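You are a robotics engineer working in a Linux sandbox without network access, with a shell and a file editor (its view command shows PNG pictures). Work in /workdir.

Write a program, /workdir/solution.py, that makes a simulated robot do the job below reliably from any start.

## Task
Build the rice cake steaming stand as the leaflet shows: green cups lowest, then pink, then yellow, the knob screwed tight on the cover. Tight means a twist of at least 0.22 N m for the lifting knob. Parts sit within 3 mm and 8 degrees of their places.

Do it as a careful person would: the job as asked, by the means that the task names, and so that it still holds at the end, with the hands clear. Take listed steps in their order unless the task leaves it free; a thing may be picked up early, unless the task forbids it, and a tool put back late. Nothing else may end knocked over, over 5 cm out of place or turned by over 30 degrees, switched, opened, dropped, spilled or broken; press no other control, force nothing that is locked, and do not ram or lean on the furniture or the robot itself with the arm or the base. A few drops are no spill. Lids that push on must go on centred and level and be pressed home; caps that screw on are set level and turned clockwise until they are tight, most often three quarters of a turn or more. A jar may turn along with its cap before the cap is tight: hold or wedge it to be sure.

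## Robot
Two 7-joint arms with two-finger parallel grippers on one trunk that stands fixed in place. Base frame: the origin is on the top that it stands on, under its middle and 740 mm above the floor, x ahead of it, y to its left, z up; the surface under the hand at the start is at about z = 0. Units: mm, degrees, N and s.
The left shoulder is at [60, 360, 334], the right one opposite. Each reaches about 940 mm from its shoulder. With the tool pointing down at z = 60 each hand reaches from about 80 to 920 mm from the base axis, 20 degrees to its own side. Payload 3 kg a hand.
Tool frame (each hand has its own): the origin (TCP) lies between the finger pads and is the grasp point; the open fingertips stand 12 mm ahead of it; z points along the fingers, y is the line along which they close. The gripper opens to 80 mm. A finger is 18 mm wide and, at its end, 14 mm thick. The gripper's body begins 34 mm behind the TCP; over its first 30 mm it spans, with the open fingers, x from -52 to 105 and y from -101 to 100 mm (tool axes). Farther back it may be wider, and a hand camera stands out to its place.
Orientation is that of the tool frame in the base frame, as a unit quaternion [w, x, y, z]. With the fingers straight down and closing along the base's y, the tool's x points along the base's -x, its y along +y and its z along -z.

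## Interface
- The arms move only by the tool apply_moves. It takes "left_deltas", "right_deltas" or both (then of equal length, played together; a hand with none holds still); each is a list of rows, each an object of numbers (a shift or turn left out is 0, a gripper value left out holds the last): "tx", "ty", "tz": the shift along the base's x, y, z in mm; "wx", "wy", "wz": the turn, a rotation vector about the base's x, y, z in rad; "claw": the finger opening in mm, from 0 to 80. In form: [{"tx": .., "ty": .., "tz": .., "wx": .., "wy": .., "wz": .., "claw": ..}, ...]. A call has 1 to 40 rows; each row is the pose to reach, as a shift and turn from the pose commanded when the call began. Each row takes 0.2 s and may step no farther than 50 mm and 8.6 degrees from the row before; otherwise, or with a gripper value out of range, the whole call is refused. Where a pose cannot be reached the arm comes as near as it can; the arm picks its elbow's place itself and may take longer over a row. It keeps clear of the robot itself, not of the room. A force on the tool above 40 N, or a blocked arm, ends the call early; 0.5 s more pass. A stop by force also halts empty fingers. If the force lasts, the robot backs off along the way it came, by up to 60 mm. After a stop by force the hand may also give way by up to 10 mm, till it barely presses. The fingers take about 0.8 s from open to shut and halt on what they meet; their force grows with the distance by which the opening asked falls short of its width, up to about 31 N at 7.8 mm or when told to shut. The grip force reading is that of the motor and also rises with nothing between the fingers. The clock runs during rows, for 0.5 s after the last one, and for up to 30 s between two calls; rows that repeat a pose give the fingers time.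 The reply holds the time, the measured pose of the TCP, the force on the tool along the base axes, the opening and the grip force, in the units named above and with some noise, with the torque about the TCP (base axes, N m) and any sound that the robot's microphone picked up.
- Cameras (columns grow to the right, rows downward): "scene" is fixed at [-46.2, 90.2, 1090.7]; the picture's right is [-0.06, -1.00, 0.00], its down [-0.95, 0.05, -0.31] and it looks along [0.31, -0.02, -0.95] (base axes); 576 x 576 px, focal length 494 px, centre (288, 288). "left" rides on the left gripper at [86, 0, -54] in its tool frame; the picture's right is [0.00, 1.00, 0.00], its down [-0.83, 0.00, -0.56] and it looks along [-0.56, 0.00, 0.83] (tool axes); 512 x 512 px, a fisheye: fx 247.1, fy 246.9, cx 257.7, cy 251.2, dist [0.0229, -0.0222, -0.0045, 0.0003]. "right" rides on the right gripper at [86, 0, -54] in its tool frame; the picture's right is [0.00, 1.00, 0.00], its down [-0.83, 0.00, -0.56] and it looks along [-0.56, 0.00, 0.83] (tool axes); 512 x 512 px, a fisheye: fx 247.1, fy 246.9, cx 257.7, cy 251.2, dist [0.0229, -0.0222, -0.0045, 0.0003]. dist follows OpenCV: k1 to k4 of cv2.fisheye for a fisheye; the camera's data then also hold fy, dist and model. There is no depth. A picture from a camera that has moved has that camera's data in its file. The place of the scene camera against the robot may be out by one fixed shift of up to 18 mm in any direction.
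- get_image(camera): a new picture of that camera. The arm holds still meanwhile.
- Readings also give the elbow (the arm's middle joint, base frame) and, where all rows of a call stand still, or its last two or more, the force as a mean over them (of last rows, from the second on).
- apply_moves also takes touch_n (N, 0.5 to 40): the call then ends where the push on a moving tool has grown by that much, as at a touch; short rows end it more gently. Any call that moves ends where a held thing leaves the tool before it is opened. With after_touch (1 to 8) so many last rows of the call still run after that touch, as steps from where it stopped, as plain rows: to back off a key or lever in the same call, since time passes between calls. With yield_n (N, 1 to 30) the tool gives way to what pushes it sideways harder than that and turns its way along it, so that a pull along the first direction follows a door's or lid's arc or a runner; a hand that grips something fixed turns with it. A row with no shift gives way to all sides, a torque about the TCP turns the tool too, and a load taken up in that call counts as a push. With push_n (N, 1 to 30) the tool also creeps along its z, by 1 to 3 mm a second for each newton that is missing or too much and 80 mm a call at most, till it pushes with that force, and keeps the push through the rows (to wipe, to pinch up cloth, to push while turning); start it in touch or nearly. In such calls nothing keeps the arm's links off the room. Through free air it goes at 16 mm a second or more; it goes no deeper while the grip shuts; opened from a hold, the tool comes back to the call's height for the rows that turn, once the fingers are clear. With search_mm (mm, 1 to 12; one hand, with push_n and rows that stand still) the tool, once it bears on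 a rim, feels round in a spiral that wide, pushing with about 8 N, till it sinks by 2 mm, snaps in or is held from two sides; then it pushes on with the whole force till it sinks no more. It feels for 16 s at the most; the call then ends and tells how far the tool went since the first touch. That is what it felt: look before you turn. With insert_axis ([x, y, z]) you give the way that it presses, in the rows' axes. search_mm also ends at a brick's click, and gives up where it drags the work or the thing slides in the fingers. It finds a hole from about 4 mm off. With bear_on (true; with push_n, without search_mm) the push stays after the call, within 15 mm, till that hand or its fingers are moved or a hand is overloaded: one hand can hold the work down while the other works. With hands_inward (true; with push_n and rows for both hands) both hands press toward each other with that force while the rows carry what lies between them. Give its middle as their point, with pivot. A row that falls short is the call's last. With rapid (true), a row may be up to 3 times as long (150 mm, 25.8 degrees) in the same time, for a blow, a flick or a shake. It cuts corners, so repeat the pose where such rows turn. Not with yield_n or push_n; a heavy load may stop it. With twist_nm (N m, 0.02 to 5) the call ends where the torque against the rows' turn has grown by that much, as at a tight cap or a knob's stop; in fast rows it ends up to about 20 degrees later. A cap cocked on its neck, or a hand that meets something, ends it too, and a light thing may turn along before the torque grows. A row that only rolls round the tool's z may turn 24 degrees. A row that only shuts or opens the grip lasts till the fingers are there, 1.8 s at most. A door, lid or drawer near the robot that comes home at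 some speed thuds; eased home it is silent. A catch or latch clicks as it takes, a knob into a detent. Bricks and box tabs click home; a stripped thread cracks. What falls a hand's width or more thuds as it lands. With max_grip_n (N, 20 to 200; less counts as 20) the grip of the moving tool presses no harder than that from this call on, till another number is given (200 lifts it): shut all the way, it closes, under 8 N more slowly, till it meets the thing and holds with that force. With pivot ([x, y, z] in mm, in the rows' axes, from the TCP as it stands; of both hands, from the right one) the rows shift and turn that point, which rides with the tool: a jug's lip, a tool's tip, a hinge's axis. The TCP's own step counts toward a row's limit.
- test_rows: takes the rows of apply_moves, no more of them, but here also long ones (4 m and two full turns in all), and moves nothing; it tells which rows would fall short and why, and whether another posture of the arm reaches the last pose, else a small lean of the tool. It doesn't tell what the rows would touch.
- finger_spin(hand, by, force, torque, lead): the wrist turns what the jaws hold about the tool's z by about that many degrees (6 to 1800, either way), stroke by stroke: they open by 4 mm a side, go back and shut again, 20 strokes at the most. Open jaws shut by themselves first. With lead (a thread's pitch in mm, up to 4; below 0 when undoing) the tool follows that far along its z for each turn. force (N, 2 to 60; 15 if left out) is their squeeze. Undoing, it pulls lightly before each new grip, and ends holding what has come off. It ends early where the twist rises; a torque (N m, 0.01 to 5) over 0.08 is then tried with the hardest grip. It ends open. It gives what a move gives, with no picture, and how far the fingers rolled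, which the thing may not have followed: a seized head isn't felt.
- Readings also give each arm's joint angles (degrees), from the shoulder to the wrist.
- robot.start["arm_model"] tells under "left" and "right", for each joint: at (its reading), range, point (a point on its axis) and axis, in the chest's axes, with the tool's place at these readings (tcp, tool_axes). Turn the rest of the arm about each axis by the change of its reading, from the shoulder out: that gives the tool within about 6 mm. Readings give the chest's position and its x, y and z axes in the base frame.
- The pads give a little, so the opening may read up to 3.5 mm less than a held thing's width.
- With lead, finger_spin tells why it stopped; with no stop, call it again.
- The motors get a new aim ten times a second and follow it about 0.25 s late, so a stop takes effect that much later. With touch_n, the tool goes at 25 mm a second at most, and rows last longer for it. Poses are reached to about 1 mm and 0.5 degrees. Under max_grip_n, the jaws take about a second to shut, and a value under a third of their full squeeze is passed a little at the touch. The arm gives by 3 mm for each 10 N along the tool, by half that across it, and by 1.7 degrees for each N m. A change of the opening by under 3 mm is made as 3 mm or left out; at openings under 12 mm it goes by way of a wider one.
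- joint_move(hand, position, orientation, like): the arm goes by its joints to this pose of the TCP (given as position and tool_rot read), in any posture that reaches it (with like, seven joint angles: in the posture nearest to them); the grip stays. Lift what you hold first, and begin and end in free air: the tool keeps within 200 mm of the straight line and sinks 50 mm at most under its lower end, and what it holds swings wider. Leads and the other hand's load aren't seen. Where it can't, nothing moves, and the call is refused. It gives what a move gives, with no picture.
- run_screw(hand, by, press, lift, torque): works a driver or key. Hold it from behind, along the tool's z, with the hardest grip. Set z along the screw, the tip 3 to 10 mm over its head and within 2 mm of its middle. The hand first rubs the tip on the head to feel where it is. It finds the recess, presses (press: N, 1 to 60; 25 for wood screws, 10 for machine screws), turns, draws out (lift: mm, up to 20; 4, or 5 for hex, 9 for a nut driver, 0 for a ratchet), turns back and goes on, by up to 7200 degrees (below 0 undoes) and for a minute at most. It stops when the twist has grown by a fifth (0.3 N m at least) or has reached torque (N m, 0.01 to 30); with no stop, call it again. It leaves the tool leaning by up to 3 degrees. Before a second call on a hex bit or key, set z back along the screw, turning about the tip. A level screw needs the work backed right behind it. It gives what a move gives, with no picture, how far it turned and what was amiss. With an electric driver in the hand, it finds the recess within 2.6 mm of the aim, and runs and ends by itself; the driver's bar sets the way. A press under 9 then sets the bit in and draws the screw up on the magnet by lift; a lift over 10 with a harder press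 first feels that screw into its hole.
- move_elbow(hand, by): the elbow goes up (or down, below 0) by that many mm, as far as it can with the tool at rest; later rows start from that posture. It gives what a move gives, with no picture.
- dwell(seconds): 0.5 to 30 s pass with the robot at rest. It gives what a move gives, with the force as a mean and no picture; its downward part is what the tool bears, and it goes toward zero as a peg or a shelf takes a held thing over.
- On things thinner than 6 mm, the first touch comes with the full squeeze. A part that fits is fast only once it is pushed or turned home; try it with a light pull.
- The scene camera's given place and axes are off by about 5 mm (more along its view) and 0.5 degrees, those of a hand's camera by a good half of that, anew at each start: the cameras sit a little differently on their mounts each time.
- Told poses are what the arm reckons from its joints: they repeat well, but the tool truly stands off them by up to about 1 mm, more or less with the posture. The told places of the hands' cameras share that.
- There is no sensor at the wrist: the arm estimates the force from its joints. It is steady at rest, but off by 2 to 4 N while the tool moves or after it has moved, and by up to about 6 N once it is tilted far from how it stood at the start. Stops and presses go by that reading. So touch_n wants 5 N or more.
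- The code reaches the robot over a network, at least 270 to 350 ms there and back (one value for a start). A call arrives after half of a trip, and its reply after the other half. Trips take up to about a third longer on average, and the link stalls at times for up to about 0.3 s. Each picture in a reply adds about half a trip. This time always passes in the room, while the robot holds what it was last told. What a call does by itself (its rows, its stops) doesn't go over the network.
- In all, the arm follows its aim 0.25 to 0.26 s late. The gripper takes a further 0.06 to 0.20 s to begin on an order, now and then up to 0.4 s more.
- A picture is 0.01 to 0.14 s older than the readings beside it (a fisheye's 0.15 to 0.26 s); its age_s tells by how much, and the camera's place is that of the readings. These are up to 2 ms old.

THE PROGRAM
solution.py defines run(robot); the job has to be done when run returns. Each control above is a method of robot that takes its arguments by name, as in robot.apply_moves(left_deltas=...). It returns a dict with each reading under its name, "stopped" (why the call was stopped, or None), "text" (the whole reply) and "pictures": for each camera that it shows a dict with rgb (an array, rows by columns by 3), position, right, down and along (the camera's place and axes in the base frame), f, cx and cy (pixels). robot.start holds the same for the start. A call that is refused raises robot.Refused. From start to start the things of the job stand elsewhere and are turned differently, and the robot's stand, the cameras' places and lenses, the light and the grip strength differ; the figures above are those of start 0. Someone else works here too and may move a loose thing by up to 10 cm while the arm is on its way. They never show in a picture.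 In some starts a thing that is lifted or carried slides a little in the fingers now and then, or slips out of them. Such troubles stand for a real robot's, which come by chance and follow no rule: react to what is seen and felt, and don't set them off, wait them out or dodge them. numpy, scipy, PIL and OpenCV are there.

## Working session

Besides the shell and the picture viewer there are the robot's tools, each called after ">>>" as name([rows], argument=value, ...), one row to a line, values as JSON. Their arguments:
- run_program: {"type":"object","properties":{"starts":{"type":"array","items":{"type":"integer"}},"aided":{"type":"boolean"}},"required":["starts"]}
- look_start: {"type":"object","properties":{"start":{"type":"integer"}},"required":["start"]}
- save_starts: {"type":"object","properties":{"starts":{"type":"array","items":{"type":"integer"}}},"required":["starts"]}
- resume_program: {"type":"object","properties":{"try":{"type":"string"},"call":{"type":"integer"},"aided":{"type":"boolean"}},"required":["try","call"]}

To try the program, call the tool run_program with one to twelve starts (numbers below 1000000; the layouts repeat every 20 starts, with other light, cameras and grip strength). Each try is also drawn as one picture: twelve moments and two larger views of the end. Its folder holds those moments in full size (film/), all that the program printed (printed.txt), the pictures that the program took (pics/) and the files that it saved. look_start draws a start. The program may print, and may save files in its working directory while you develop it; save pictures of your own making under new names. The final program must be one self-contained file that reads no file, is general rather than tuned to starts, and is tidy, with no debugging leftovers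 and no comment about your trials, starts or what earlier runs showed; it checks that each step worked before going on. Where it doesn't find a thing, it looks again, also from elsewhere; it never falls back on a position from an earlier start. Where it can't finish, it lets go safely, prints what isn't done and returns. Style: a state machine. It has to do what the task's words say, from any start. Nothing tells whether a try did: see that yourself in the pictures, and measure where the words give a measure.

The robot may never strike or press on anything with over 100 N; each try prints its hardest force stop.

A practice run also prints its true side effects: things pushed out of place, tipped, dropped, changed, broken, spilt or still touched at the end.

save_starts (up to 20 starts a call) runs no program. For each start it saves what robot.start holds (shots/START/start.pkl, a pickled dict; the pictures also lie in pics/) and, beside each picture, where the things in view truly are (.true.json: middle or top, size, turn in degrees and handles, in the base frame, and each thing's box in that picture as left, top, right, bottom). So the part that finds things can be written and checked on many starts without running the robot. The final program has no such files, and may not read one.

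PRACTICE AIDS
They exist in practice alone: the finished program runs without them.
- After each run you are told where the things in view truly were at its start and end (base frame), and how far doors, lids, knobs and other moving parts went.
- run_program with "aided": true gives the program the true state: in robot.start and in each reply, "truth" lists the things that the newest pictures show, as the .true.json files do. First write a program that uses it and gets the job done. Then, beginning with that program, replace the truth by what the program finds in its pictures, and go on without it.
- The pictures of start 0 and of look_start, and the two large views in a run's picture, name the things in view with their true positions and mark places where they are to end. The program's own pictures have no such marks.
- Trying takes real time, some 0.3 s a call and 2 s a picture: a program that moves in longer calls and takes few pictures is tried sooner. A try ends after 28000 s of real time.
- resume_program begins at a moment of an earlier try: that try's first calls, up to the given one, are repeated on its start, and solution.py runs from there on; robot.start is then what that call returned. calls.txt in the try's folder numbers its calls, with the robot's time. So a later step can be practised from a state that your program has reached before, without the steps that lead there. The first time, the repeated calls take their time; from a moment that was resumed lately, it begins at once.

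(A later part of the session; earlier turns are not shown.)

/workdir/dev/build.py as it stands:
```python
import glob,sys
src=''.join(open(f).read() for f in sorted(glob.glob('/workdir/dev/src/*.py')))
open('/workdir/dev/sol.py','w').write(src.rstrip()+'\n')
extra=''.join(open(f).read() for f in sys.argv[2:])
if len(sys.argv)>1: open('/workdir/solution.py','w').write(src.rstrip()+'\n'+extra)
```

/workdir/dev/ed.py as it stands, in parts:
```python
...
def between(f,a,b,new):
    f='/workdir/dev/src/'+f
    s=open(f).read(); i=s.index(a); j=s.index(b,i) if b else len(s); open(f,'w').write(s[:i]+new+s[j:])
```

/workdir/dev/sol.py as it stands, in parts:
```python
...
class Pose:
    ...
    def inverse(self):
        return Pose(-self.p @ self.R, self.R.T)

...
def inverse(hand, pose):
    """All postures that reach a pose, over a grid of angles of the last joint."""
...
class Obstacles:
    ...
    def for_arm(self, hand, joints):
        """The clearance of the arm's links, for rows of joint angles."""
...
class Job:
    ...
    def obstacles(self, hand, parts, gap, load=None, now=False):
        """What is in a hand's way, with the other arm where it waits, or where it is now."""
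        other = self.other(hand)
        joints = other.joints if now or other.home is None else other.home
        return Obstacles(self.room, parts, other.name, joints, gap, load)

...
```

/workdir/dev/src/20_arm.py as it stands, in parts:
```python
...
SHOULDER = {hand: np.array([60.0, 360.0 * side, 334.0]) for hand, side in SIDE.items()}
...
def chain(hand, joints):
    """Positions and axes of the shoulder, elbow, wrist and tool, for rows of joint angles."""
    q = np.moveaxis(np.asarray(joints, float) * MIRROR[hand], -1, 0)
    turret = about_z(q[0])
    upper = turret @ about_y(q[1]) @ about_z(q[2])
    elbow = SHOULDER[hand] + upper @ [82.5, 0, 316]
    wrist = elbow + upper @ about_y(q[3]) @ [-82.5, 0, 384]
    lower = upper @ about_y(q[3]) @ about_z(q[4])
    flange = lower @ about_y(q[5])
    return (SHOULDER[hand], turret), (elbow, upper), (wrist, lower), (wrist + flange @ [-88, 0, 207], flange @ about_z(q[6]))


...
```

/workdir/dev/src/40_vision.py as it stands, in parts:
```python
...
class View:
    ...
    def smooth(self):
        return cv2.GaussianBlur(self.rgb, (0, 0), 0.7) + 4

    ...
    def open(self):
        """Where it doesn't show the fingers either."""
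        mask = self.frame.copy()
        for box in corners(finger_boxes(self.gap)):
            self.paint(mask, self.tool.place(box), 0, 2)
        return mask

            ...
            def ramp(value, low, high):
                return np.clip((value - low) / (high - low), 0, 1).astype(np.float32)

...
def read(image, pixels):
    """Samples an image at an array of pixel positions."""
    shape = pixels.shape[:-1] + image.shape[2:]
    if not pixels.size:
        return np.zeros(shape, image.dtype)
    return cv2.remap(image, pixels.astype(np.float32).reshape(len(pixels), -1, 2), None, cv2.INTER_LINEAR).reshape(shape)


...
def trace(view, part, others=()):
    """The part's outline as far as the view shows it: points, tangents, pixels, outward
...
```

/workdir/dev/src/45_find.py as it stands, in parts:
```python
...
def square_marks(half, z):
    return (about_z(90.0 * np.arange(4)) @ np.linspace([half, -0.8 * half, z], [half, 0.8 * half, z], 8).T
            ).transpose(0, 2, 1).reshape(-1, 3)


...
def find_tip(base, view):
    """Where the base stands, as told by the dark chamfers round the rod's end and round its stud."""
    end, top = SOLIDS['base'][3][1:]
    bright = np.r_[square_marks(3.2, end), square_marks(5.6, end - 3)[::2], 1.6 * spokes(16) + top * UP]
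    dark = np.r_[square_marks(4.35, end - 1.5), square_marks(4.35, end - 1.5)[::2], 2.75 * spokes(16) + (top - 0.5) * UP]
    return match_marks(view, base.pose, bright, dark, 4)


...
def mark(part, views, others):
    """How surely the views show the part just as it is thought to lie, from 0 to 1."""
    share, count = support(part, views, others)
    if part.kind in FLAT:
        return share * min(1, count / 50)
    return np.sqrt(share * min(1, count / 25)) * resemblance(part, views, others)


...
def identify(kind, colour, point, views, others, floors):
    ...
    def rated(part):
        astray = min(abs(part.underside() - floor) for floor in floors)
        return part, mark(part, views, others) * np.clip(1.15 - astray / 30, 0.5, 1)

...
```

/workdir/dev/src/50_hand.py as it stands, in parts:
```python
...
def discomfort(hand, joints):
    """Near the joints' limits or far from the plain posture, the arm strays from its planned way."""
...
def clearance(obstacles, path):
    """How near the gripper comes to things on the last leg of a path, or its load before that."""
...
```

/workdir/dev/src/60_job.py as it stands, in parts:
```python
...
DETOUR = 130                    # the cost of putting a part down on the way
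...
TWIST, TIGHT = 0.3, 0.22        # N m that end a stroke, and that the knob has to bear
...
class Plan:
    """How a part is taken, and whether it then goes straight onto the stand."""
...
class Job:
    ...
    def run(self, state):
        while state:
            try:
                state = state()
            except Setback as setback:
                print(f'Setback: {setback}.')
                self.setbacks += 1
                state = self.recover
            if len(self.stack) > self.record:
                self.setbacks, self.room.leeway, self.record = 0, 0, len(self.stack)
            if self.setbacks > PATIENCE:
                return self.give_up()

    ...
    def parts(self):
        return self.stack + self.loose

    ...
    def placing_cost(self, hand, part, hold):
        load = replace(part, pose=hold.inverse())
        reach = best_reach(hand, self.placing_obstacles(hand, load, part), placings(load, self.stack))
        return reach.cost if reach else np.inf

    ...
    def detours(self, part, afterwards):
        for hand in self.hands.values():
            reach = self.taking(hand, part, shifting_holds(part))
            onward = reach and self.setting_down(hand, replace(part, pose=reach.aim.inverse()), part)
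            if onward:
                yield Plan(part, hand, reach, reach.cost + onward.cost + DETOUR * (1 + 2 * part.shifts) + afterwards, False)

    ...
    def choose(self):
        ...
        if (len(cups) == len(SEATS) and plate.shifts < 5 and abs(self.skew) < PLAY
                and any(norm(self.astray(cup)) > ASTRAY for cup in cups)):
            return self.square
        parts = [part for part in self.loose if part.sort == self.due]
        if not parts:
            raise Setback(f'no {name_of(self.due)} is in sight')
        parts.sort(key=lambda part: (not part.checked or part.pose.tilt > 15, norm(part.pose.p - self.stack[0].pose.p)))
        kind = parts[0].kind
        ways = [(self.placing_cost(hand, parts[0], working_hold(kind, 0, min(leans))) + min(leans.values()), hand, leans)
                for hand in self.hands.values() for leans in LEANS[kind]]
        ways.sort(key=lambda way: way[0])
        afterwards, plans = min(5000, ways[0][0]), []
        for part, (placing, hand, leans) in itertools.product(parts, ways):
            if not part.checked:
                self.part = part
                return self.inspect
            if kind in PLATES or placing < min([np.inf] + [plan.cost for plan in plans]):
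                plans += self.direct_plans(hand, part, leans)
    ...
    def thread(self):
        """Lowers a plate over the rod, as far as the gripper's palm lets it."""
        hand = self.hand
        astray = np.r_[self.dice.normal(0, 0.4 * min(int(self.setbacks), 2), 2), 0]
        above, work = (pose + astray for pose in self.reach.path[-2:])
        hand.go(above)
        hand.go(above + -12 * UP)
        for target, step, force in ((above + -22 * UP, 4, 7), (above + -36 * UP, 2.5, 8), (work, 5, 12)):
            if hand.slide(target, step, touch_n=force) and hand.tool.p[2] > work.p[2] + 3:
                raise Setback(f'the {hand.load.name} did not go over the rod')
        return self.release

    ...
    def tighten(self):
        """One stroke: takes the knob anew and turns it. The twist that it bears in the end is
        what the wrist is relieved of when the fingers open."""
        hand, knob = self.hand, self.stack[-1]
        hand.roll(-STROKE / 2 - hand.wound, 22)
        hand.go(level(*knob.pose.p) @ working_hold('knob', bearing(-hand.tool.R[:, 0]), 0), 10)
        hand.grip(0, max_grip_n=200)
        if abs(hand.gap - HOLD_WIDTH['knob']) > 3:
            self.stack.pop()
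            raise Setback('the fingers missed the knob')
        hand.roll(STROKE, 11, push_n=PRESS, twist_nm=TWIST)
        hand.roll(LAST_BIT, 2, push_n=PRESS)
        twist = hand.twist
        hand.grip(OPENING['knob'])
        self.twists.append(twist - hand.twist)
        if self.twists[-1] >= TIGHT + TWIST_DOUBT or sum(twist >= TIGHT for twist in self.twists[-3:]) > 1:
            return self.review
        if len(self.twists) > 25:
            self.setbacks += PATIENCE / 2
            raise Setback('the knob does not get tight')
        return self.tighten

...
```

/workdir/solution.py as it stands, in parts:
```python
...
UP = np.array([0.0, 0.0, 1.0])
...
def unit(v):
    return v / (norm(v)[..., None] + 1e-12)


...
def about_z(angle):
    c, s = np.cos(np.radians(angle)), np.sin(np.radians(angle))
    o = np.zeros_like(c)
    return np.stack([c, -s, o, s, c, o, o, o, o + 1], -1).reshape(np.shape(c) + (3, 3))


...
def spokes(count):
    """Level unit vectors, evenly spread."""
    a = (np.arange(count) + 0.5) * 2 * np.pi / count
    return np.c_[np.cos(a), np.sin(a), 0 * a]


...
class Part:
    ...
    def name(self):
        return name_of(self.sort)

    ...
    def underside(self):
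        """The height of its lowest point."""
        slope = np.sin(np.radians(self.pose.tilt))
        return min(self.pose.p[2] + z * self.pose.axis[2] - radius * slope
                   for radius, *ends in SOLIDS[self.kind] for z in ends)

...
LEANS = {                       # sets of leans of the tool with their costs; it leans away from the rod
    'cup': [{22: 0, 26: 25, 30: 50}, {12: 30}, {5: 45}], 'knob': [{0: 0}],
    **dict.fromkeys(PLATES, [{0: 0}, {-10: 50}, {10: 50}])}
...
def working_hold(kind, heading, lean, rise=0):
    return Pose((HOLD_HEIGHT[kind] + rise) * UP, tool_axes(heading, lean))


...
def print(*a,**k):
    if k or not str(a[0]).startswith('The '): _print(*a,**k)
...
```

```bash
cd /workdir/dev; cat src/40_vision.py
```

```text
# ---------------------------------------------------------------- pictures

WOOD = np.array([0.32, -0.34])                  # the board's log red/green and blue/green
CUP_HEM, CUP_TOE, KNOB_ROUND = 2.5, 6.0, 2.0    # radii of rounded edges
CUP_MOUTH, CUP_LINING = 19.35, 16.5             # inner radius, and the top of the steel inside
KNOB_NECK = 8.0                                 # above which the knob widens


class Camera:
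    """What has been learnt about a hand's camera: its seat on the mount and its colour cast."""

    def __init__(self):
        self.mount = Pose(np.zeros(3), np.eye(3))
        self.wood = WOOD
        self.brightness = 100.0

    def balance(self, view):
        """Takes the board's wood as the colour reference."""
        sample = view.smooth[60:260, 100:410].reshape(-1, 3)
        chroma = np.log(sample[:, [0, 2]] / sample[:, [1]])
        for radius in (0.13, 0.11, 0.09, 0.08, 0.08):
            near = norm(chroma - self.wood) < radius
            if near.any():
                self.wood = np.median(chroma[near], axis=0)
                self.brightness = np.median(sample[near, 1])


class View:
    """A fisheye picture from a hand, with the tool's pose and opening at the time."""

    def __init__(self, picture, camera, tool, gap):
        u, _, v = np.linalg.svd(np.array([picture[k] for k in ('right', 'down', 'along')]).T)
        self.told = Pose(np.array(picture['position'], float), u @ v)
        self.focal = np.array([picture['f'], picture['fy']])
        self.centre = np.array([picture['cx'], picture['cy']]) - 0.5
        self.warp = np.r_[picture['dist'][::-1], 1]
        self.rgb = picture['rgb'].astype(np.float32)
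        self.camera, self.tool, self.gap = camera, tool, gap
        self.tints = {}

    @property
    def pose(self):
        return self.told @ self.camera.mount

    def project(self, points):
        v = self.pose.local(points)
        off = norm(v[..., :2]) + 1e-9
        angle = np.arctan2(off, v[..., 2])
        scale = angle * np.polyval(self.warp, np.minimum(angle, 1.3) ** 2) / off
        return v[..., :2] * scale[..., None] * self.focal + self.centre

    def rays(self, pixels):
        v = (pixels - self.centre) / self.focal
        angle = off = norm(v) + 1e-9
        for _ in range(4):
            angle = off / np.polyval(self.warp, np.minimum(angle, 1.3) ** 2)
        local = np.concatenate([v * (np.sin(angle) / off)[..., None], np.cos(angle)[..., None]], -1)
        return local @ self.pose.R.T

    @cached_property
    def smooth(self):
        return cv2.GaussianBlur(self.rgb, (0, 0), 0.7) + 4

    @cached_property
    def light(self):
        """Brightness and two colour differences, in linear light, where blur leaves edges in place."""
        mix = np.array([[0.58, 0.58, 0.58], [1.8, -1.8, 0], [0.7, 0.7, -1.4]], np.float32)
        return cv2.transform((self.rgb + 8) ** 2, mix)

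    def contrast(self, lines):
        """The light along lines of pixels, scaled so that steps count in the shade as well."""
        profile = read(self.light, lines)
        return 7.5 * profile / (profile[..., :1].mean(1, keepdims=True) + 1) ** 0.75

    @cached_property
    def frame(self):
        """Where the picture shows neither the lens's rim nor the gripper's body."""
        rows, columns = np.indices(self.rgb.shape[:2])
        mask = (np.hypot(columns - self.centre[0], rows - self.centre[1]) < 258).astype(np.uint8)
        mask[:2] = mask[-2:] = mask[:, :2] = mask[:, -2:] = 0
        edge = np.linspace([19, -103, -33], [19, 103, -33], 15)
        body = np.r_[self.project(self.tool.place(edge)), [[512, 512], [0, 512]]]
        cv2.fillPoly(mask, [body.round().astype(np.int32)], 0)
        return mask

    @cached_property
    def open(self):
        """Where it doesn't show the fingers either."""
        mask = self.frame.copy()
        for box in corners(finger_boxes(self.gap)):
            self.paint(mask, self.tool.place(box), 0, 2)
        return mask

    def shows(self, points):
        pixels = self.project(points)
        between = np.abs(self.tool.local(points)[:, 1]) < self.gap / 2 - 1
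        return np.where(between, read(self.frame, pixels), read(self.open, pixels)) > 0

    def paint(self, mask, points, value, grow=0):
        hull = cv2.convexHull(self.project(points).round().astype(np.int32))
        cv2.fillConvexPoly(mask, hull, value)
        if grow:
            cv2.polylines(mask, [hull], True, value, 2 * grow)

    def cover(self, mask, part, value, grow=0):
        """Paints the part's silhouette into a mask."""
        for radius, low, high in SOLIDS[part.kind]:
            ring = radius * spokes(32)
            points = part.pose.place(np.r_[ring + low * UP, ring + high * UP])
            ahead = unit(self.pose.local(points))[:, 2] > 0.2
            if ahead.sum() > 2:
                self.paint(mask, points[ahead], value, grow)

    def tint(self, name):
        """How much each pixel looks like a material, from 0 to 1."""
        if not self.tints:
            red, green, blue = np.moveaxis(np.log(self.smooth), -1, 0)
            red, blue = red - green - self.camera.wood[0], blue - green - self.camera.wood[1]
            rosy, pale = (red + blue) * 0.707, (blue - red) * 0.707

            def ramp(value, low, high):
                return np.clip((value - low) / (high - low), 0, 1).astype(np.float32)

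            leafy = ramp(-rosy, 0.1, 0.28)
            steel = ramp(pale, 0.24, 0.36) * ramp(np.abs(rosy), 0.2, 0.12)
            shade = self.smooth[..., 1] / self.camera.brightness
            self.tints = {
                'pink': ramp(rosy, 0.03, 0.15), 'green': leafy * ramp(pale, 0.03, 0.12),
                'yellow': leafy * ramp(pale, 0.12, 0.03), 'steel': steel,
                'black': np.maximum(steel * ramp(shade, 1.25, 0.95), ramp(shade, 0.5, 0.3) * ramp(np.abs(rosy), 0.35, 0.25)),
                'wood': ramp(pale, 0.15, 0.07) * ramp(np.abs(rosy + 0.01), 0.15, 0.09)}
        return self.tints[name]


def read(image, pixels):
    """Samples an image at an array of pixel positions."""
    shape = pixels.shape[:-1] + image.shape[2:]
    if not pixels.size:
        return np.zeros(shape, image.dtype)
    return cv2.remap(image, pixels.astype(np.float32).reshape(len(pixels), -1, 2), None, cv2.INTER_LINEAR).reshape(shape)


def material(part):
    return part.colour or ('black' if part.kind == 'knob' else 'steel')


# ---------------------------------------------------------------- fitting parts to pictures

def outline(part, eye):
    """The edges of a part that an eye could see: points, tangents, outward directions, and
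    whether the part's material ends there."""
    eye = part.pose.local(eye)
    found = []

    def add(points, along, outward, ends):
        found.append(np.c_[points, np.broadcast_to(along, points.shape),
                           np.broadcast_to(outward, points.shape), np.full(len(points), ends)])

    def crease(radius, z, facing, count, ends=True, sign=1, centre=0):
        if facing * (eye[2] - z) > 0:
            out = spokes(count)
            add(centre + radius * out + z * UP, np.cross(UP, out), sign * out, ends)

    def rounded(radius, z, facing, fillet, count):
        out = spokes(count)
        core = (radius - fillet) * out + (z - facing * fillet) * UP
        normal = unit(np.cross(np.cross(UP, out), eye - core))
        normal *= np.sign(((out + facing * UP) * normal).sum(1))[:, None]
        on = ((normal * out).sum(1) > 0) & (normal[:, 2] * facing > 0)
        add((core + fillet * normal)[on], np.cross(UP, out)[on], normal[on], True)

    def flanks(radius, low, high, count, ends=True):
        if norm(eye[:2]) > 1.2 * radius:
            for side in (1, -1):
                out = about_z(bearing(eye) + side * np.degrees(np.arccos(radius / norm(eye[:2]))))[:, 0]
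                add(np.linspace(radius * out + low * UP, radius * out + high * UP, count), UP, out, ends)

    def square(half, z, facing):
        if facing * (eye[2] - z) > 0:
            for out in spokes(4) @ about_z(45):
                along = np.cross(UP, out)
                add(half * (out + np.linspace(-0.6, 0.6, 5)[:, None] * along) + z * UP, along, out, False)

    (inner, _, step), (outer, _, top) = SOLIDS[part.kind][:2]
    if part.kind == 'cup':
        rounded(outer, top, 1, 0.5, 48)
        rounded(outer, step, -1, CUP_HEM, 48)
        rounded(inner, 0, -1, CUP_TOE, 36)
        flanks(outer, step + 2, top - 1, 6)
        flanks(inner, CUP_TOE + 1, step - 1, 3)
        if eye[2] - top > 0.25 * norm(eye[:2]):
            crease(CUP_MOUTH, top, 1, 36, False, -1)
    elif part.kind == 'knob':
        rounded(outer, top, 1, KNOB_ROUND, 40)
        rounded(outer, step, -1, 0.5, 40)
        rounded(inner, 0, -1, 0.5, 24)
        flanks(outer, step + 1, top - KNOB_ROUND, 4)
        flanks(inner, 1, KNOB_NECK, 4)
    elif part.kind == 'base':
        crease(inner, step, 1, 72)
        crease(outer, top, 1, 24, False)
        shoulder = SOLIDS['base'][2][2]
        posts = ROD_HALF * np.sqrt(2) * spokes(4)
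        aside = wrap(bearing((posts - eye).T) - bearing(-eye))
        for post in posts[[aside.argmin(), aside.argmax()]]:
            add(np.linspace(post + (top + 6) * UP, post + (shoulder - 6) * UP, 28), UP, unit(post), False)
        if eye[2] - shoulder > 2 * norm(eye[:2]):
            square(ROD_HALF, shoulder - ROD_CHAMFER, 1)
        flanks(3, shoulder + 1, HEIGHT['base'] - 1, 4, False)
        crease(3, HEIGHT['base'], 1, 12, False)
    else:
        for z, facing in ((PLATE, 1), (0, -1)):
            crease(inner, z, facing, 72)
            for seat in SEATS if part.kind == 'tier' else ():
                crease(SEAT_RADIUS, z, facing, 20, sign=-1, centre=seat)
        crease(outer, top, 1, 20, False)
        square(BORE_HALF, top, 1)
        square(BORE_HALF, 0, -1)
    rows = np.concatenate(found)
    R = part.pose.R.T
    return part.pose.place(rows[:, :3]), rows[:, 3:6] @ R, rows[:, 6:9] @ R, rows[:, 9] > 0


def trace(view, part, others=()):
    """The part's outline as far as the view shows it: points, tangents, pixels, outward
    normals in the picture and whether the material ends there."""
    eye = view.pose.p
    points, along, outward, ends = outline(part, eye)
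    pixels, ahead, outside = view.project(np.stack([points, points + along / 4, points + outward / 4]))
    normals = unit((ahead - pixels)[:, ::-1] * [1, -1])
    normals *= np.sign(((outside - pixels) * normals).sum(1))[:, None]
    seen = view.shows(points) & ~part.hides(points, eye, -1.2, True)
    ends = ends & ~part.hides(points, 2 * points - eye, -1.2, True)
    for other in others:
        if other is not part and in_line(eye, other, part):
            seen &= ~other.hides(points + 4 * unit(eye - points), eye, 1.0)
    return points[seen], along[seen], pixels[seen], normals[seen], ends[seen]


def in_line(eye, a, b):
    """Whether two parts may overlap as the eye sees them."""
    ways = np.array([a.middle, b.middle]) - eye
    sizes = np.array([np.hypot(WIDTH[x.kind], HEIGHT[x.kind] / 2) for x in (a, b)])
    apart = np.arccos(np.clip(unit(ways).prod(0).sum(), -1, 1))
    return apart < np.arcsin(np.minimum(sizes / norm(ways), 1)).sum()


def find_edges(view, part, others, reach):
    """Looks for the picture's edge across each outline point: by the material where the
    reach is long, else by contrast. Gives the points and the planes of sight through the edges."""
    points, along, pixels, normals, ends = trace(view, part, others)
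    if len(points) == 0:
        return points, points
    step = 0.5 if reach > 3 else 0.25
    offsets = np.arange(-reach - 2, reach + 2.01, step)
    lines = pixels[:, None] + offsets[:, None] * normals[:, None]
    sideways = (normals[:, ::-1] * [1, -1])[:, None]
    sample = partial(read, view.tint(material(part))) if reach > 3 else view.contrast
    profile = sum(sample(lines + k * sideways) for k in (-1, 0, 1)) / 3
    taps = np.arange(-2, 2.01, step)
    kernel = taps * np.exp(-0.5 * (taps / 0.7) ** 2)
    slope = cv2.filter2D(profile, -1, (kernel / (kernel @ taps))[None], borderType=cv2.BORDER_REPLICATE)
    strength, least = (-slope * ends[:, None], 0.08) if reach > 3 else (norm(slope), 4.0)
    before, here, after = strength[:, :-2], strength[:, 1:-1], strength[:, 2:]
    peaks = np.where((here >= before) & (here > after) & (here > least), here, 0)
    peaks = peaks * np.exp(-0.5 * (offsets[1:-1] / reach) ** 2) * (np.abs(offsets[1:-1]) <= reach)
    best = np.arange(len(points)), peaks.argmax(1)
    bend = np.minimum(before[best] - 2 * here[best] + after[best], -1e-6)
    shift = offsets[1:-1][best[1]] + step * (before[best] - after[best]) / (2 * bend)
    good = peaks[best] > 0
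    sight = view.rays((pixels + shift[:, None] * normals)[good])
    return points[good], unit(np.cross(sight, along[good]))


def fit(parts, views, others=(), spread=(10, 10, 10, 10, 10, 10), reaches=(8, 5, 2.5, 1.5, 1.5),
        held=False, camera=None):
    """Moves the parts, as one body, till their outlines lie on the pictures' edges. Spread is how
    far they may be from where they were thought to be, in shift and turn, along the tool's axes
    for a held part. With a camera, its seat on the mount is found as well."""
    axes = views[0].tool.R if held else np.eye(3)
    stiffness = 1 / np.r_[spread, 10, 10, 10, 1, 1, 1] ** 2
    moved = np.zeros(12)
    for reach in reaches:
        rows, errors, pivot = [np.zeros((0, 12))], [np.zeros(0)], parts[0].middle
        for view, part in itertools.product(views, parts):
            points, planes = find_edges(view, part, others, reach)
            sight = points - view.pose.p
            planes = planes * (view.focal[0] / norm(sight))[:, None]
            row = np.zeros((len(points), 12))
            row[:, :6] = np.c_[planes @ axes, np.radians(np.cross(points - pivot, planes)) @ axes]
            if camera:
                row[:, 6:] = -np.c_[planes @ view.pose.R, np.radians(np.cross(sight, planes)) @ view.pose.R]
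            rows.append(row)
            errors.append((planes * sight).sum(1))
        rows, errors = np.concatenate(rows), np.concatenate(errors)
        change, tolerance = np.zeros(12), max(0.35, reach / 5)
        for scale in (3, 2, 1, 1, 1):
            weight = 1 / (1 + ((errors + rows @ change) / (scale * tolerance)) ** 2) / (4 * tolerance) ** 2
            change = -np.linalg.solve((rows.T * weight) @ rows + np.diag(stiffness),
                                      (rows.T * weight) @ errors + stiffness * moved)
        moved += change
        for part in parts:
            part.pose = Pose(pivot + axes @ change[:3], turn(axes @ change[3:6])) @ (part.pose + -pivot)
        if camera:
            camera.mount = camera.mount @ Pose(change[6:9], turn(change[9:]))


def support(part, views, others=()):
    """The share of the part's visible outline at which its material does end, and the number
    of outline points that this rests on."""
    marks = []
    for view in views:
        points, _, pixels, normals, ends = trace(view, part, others)
        if ends.any():
            across = np.array([-2.2, -1.2, -0.6, 0.6, 1.4, 2.4])[:, None] * normals[ends, None]
            values = read(view.tint(material(part)), pixels[ends, None] + across)
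            marks.append(np.clip(1.8 * (values[:, :3].max(1) - values[:, 3:].min(1)), 0, 1))
    marks = np.concatenate(marks) if marks else np.zeros(0)
    return marks.sum() / max(len(marks), 1), len(marks)


def sharpness(part, views, others=()):
    """The share of the part's visible outline that lies on an edge in the picture, of any colour."""
    count = sum(len(trace(view, part, others)[0]) for view in views)
    return sum(len(find_edges(view, part, others, 1.0)[0]) for view in views) / max(count, 25)


def resemblance(part, views, others=()):
    """How well the part's material fills its silhouette and no more, from 0 to 1."""
    grid = np.mgrid[-1:1:31j, -1:1:31j, 0:1].reshape(3, -1).T
    disc = grid[norm(grid) <= 1] * 1.15 * np.hypot(WIDTH[part.kind], HEIGHT[part.kind] / 2)
    wrong = area = 1.0
    for view in views:
        eye = view.pose.p
        ways = part.middle + disc @ swing(UP, unit(part.middle - eye)).T - eye
        pixels = view.project(eye + ways)
        expected = silhouette = part.hides(eye + 3 * ways, eye)
        counts = view.shows(eye + ways)
        start, rays = part.pose.local(eye), ways @ part.pose.R
        if part.kind == 'cup' and start[2] > HEIGHT['cup']:
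            mouth, lining = (norm((start + rays * (z - start[2]) / (rays[:, 2:] + 1e-9))[:, :2]) < CUP_MOUTH
                             for z in (HEIGHT['cup'], CUP_LINING))
            counts &= ~mouth | lining
            expected = silhouette & ~mouth
        for other in others:
            if other is not part and in_line(eye, other, part):
                counts &= ~other.hides(eye + np.where(silhouette, 1, 3)[:, None] * ways, eye, 1.0)
        wrong += np.abs(read(view.tint(material(part)), pixels) - expected)[counts].sum()
        area += (silhouette & counts).sum()
    return max(0.0, 1 - wrong / area)
```

```bash
cd /workdir/dev; cat > /tmp/e.py <<'EOF'
from ed import *
between('50_hand.py','    chain = [inverse(hand.name, path[0])]','def clearance(', '''    stages = [inverse(hand.name, path[0])]
    cost = 0.08 * np.abs(stages[0] - hand.joints).sum(1)
    for pose in path[1:]:
        postures = inverse(hand.name, pose)
        if not len(postures) or not len(cost):
            return None, np.inf
        steps = (np.abs(stages[-1][:, None] - postures) * [0.4, 1, 0.4, 1, 1, 1, 1]).max(-1)
        stages.append(postures[steps.argmin(1)])
        cost = cost + np.where(steps.min(1) < 45, np.maximum(0, steps.min(1) - 20), np.inf)
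    cost = cost + np.max([discomfort(hand, postures) for postures in stages], axis=0)
    few = np.argsort(cost)[:60:4]
    if not len(few):
        return None, np.inf
    gaps = obstacles.for_arm(hand.name, np.array([stages[0][few], stages[-1][few]])).min(0)
    cost = np.where(gaps > 0, cost[few] + 2 * np.maximum(0, 25 - gaps), np.inf)
    return stages[0][few[cost.argmin()]], cost.min()


''')
EOF
cat ed.py; python3 -m pyflakes --version; python3 -m pycodestyle --version; awk 'length>120{print FILENAME": "FNR": "length}' src/*.py
```

```text
def sub(f,a,b):
    f='/workdir/dev/src/'+f if not f.startswith('/') else f
    s=open(f).read(); assert s.count(a)==1,(f,a,s.count(a)); open(f,'w').write(s.replace(a,b))
def between(f,a,b,new):
    f='/workdir/dev/src/'+f
    s=open(f).read(); i=s.index(a); j=s.index(b,i) if b else len(s); open(f,'w').write(s[:i]+new+s[j:])
src/20_arm.py: 48: 125
src/40_vision.py: 130: 125
src/40_vision.py: 140: 121
src/45_find.py: 73: 121
src/60_job.py: 172: 124
src/60_job.py: 329: 121
python3.13: No module named pyflakes
python3.13: No module named pycodestyle
```

```bash
cd /workdir/dev; cat >> /tmp/e.py <<'EOF'
sub('20_arm.py','''    return (SHOULDER[hand], turret), (elbow, upper), (wrist, lower), (wrist + flange @ [-88, 0, 207], flange @ about_z(q[6]))''',
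'''    tool = wrist + flange @ [-88, 0, 207], flange @ about_z(q[6])
    return (SHOULDER[hand], turret), (elbow, upper), (wrist, lower), tool''')
sub('40_vision.py','''            shade = self.smooth[..., 1] / self.camera.brightness
''','''            shade = self.smooth[..., 1] / self.camera.brightness
            dark = ramp(shade, 0.5, 0.3) * ramp(np.abs(rosy), 0.35, 0.25)
''')
sub('40_vision.py','''ramp(shade, 1.25, 0.95), ramp(shade, 0.5, 0.3) * ramp(np.abs(rosy), 0.35, 0.25)),''','''ramp(shade, 1.25, 0.95), dark),''')
sub('40_vision.py','''    return cv2.remap(image, pixels.astype(np.float32).reshape(len(pixels), -1, 2), None, cv2.INTER_LINEAR).reshape(shape)''',
'''    table = pixels.astype(np.float32).reshape(len(pixels), -1, 2)
    return cv2.remap(image, table, None, cv2.INTER_LINEAR).reshape(shape)''')
sub('40_vision.py','''    apart = np.arccos(np.clip(unit(ways).prod(0).sum(), -1, 1))
    return apart <''','''    angle = np.arccos(np.clip(unit(ways).prod(0).sum(), -1, 1))
    return angle <''')
sub('40_vision.py','''        points, _, pixels, normals, ends = trace(view, part, others)
        if ends''','''        _, _, pixels, normals, ends = trace(view, part, others)
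        if ends''')
sub('45_find.py','''    dark = np.r_[square_marks(4.35, end - 1.5), square_marks(4.35, end - 1.5)[::2], 2.75 * spokes(16) + (top - 0.5) * UP]''',
'''    chamfer = square_marks(4.35, end - 1.5)
    dark = np.r_[chamfer, chamfer[::2], 2.75 * spokes(16) + (top - 0.5) * UP]''')
sub('45_find.py','''        astray = min(abs(part.underside() - floor) for floor in floors)
        return part, mark(part, views, others) * np.clip(1.15 - astray / 30, 0.5, 1)''',
'''        off_floor = min(abs(part.underside() - floor) for floor in floors)
        return part, mark(part, views, others) * np.clip(1.15 - off_floor / 30, 0.5, 1)''')
sub('60_job.py','''                yield Plan(part, hand, reach, reach.cost + onward.cost + DETOUR * (1 + 2 * part.shifts) + afterwards, False)''',
'''                cost = reach.cost + onward.cost + DETOUR * (1 + 2 * part.shifts) + afterwards
                yield Plan(part, hand, reach, cost, False)''')
sub('60_job.py','''        ways = [(self.placing_cost(hand, parts[0], working_hold(kind, 0, min(leans))) + min(leans.values()), hand, leans)
                for hand in self.hands.values() for leans in LEANS[kind]]''',
'''        ways = [(self.placing_cost(hand, parts[0], working_hold(kind, 0, min(leans))) + min(leans.values()),
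                 hand, leans) for hand in self.hands.values() for leans in LEANS[kind]]''')
sub('60_job.py','''        astray = np.r_[self.dice.normal(0, 0.4 * min(int(self.setbacks), 2), 2), 0]
        above, work = (pose + astray for pose in self.reach.path[-2:])''',
'''        aside = np.r_[self.dice.normal(0, 0.4 * min(int(self.setbacks), 2), 2), 0]      # for another try
        above, work = (pose + aside for pose in self.reach.path[-2:])''')
sub('60_job.py','''sum(twist >= TIGHT for twist in self.twists[-3:]) > 1''','''sum(borne >= TIGHT for borne in self.twists[-3:]) > 1''')
sub('60_job.py','''            except Setback as setback:
                print(f'Setback: {setback}.')''','''            except (Setback, ValueError, IndexError) as setback:    # also a picture or pose that makes no sense
                print(f'Setback: {setback}.')''')
EOF
PYTHONPATH=. python3 /tmp/e.py; python3 build.py x; awk 'length>120{print FILENAME": "FNR": "length}' src/*.py
python3 - <<'EOF'
import ast,collections
src=open('/workdir/solution.py').read(); t=ast.parse(src)
names=collections.Counter()
for n in ast.walk(t):
    if isinstance(n,ast.Name) and isinstance(n.ctx,ast.Load): names[n.id]+=1
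    if isinstance(n,ast.Attribute) and isinstance(n.ctx,ast.Load): names[n.attr]+=1
for n in ast.walk(t):
    if isinstance(n,(ast.FunctionDef,ast.ClassDef)) and not names[n.name] and not n.name.startswith('__'): print('unused def',n.name)
    if isinstance(n,(ast.Import,ast.ImportFrom)):
        for a in n.names:
            if not names[(a.asname or a.name).split('.')[0]]: print('unused import',a.name)
    if isinstance(n,ast.Attribute) and isinstance(n.ctx,ast.Store) and not names[n.attr]: print('unused attr',n.attr)
for n in t.body:
    if isinstance(n,ast.Assign):
        for x in ast.walk(n):
            if isinstance(x,ast.Name) and isinstance(x.ctx,ast.Store) and not names[x.id]: print('unused const',x.id)
for f in ast.walk(t):
    if isinstance(f,ast.FunctionDef):
        st={x.id for x in ast.walk(f) if isinstance(x,ast.Name) and isinstance(x.ctx,ast.Store)}|{a.arg for a in f.args.args}
        ld={x.id for x in ast.walk(f) if isinstance(x,ast.Name) and isinstance(x.ctx,ast.Load)}
        for u in st-ld-{'_','self'}: print('unused local',f.name,u)
        top={n.name for n in t.body if isinstance(n,ast.FunctionDef)}
        for u in st&top: print('shadows',f.name,u)
EOF
grep -n -i -E 'open\(|pickle|truth|start [0-9]|trial run|debug' /workdir/solution.py | head; wc /workdir/solution.py
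```

```text
467:    def open(self):
 1989 11895 96406 /workdir/solution.py
```

```bash
cd /workdir/dev; grep -n -E '\.open\b|def open|\bread\b' src/*.py | cut -c1-60 | wc -l; grep -n -w -E 'probe|window' src/*.py | head -3
sed -i -E 's/\.open\b/.window/g; s/def open\(self\)/def window(self)/; s/\bread\(/probe(/g; s/partial\(read,/partial(probe,/' src/4*.py
grep -n -w -E 'read|open' src/*.py | cut -c1-170; awk 'length>120{print FILENAME": "FNR": "length}' src/*.py; python3 build.py x; python3 -c "import ast;ast.parse(open('/workdir/solution.py').read())"; tail -5 /workdir/solution.py
```

```text
12
src/60_job.py:133:        """Lowers the open fingers round a part and shuts them on it."""
src/60_job.py:534:        """Measures the stand from above and brings open fingers over the knob."""
src/60_job.py:553:        what the wrist is relieved of when the fingers open."""


def run(robot):
    job = Job(robot)
    job.run(job.clear)
```

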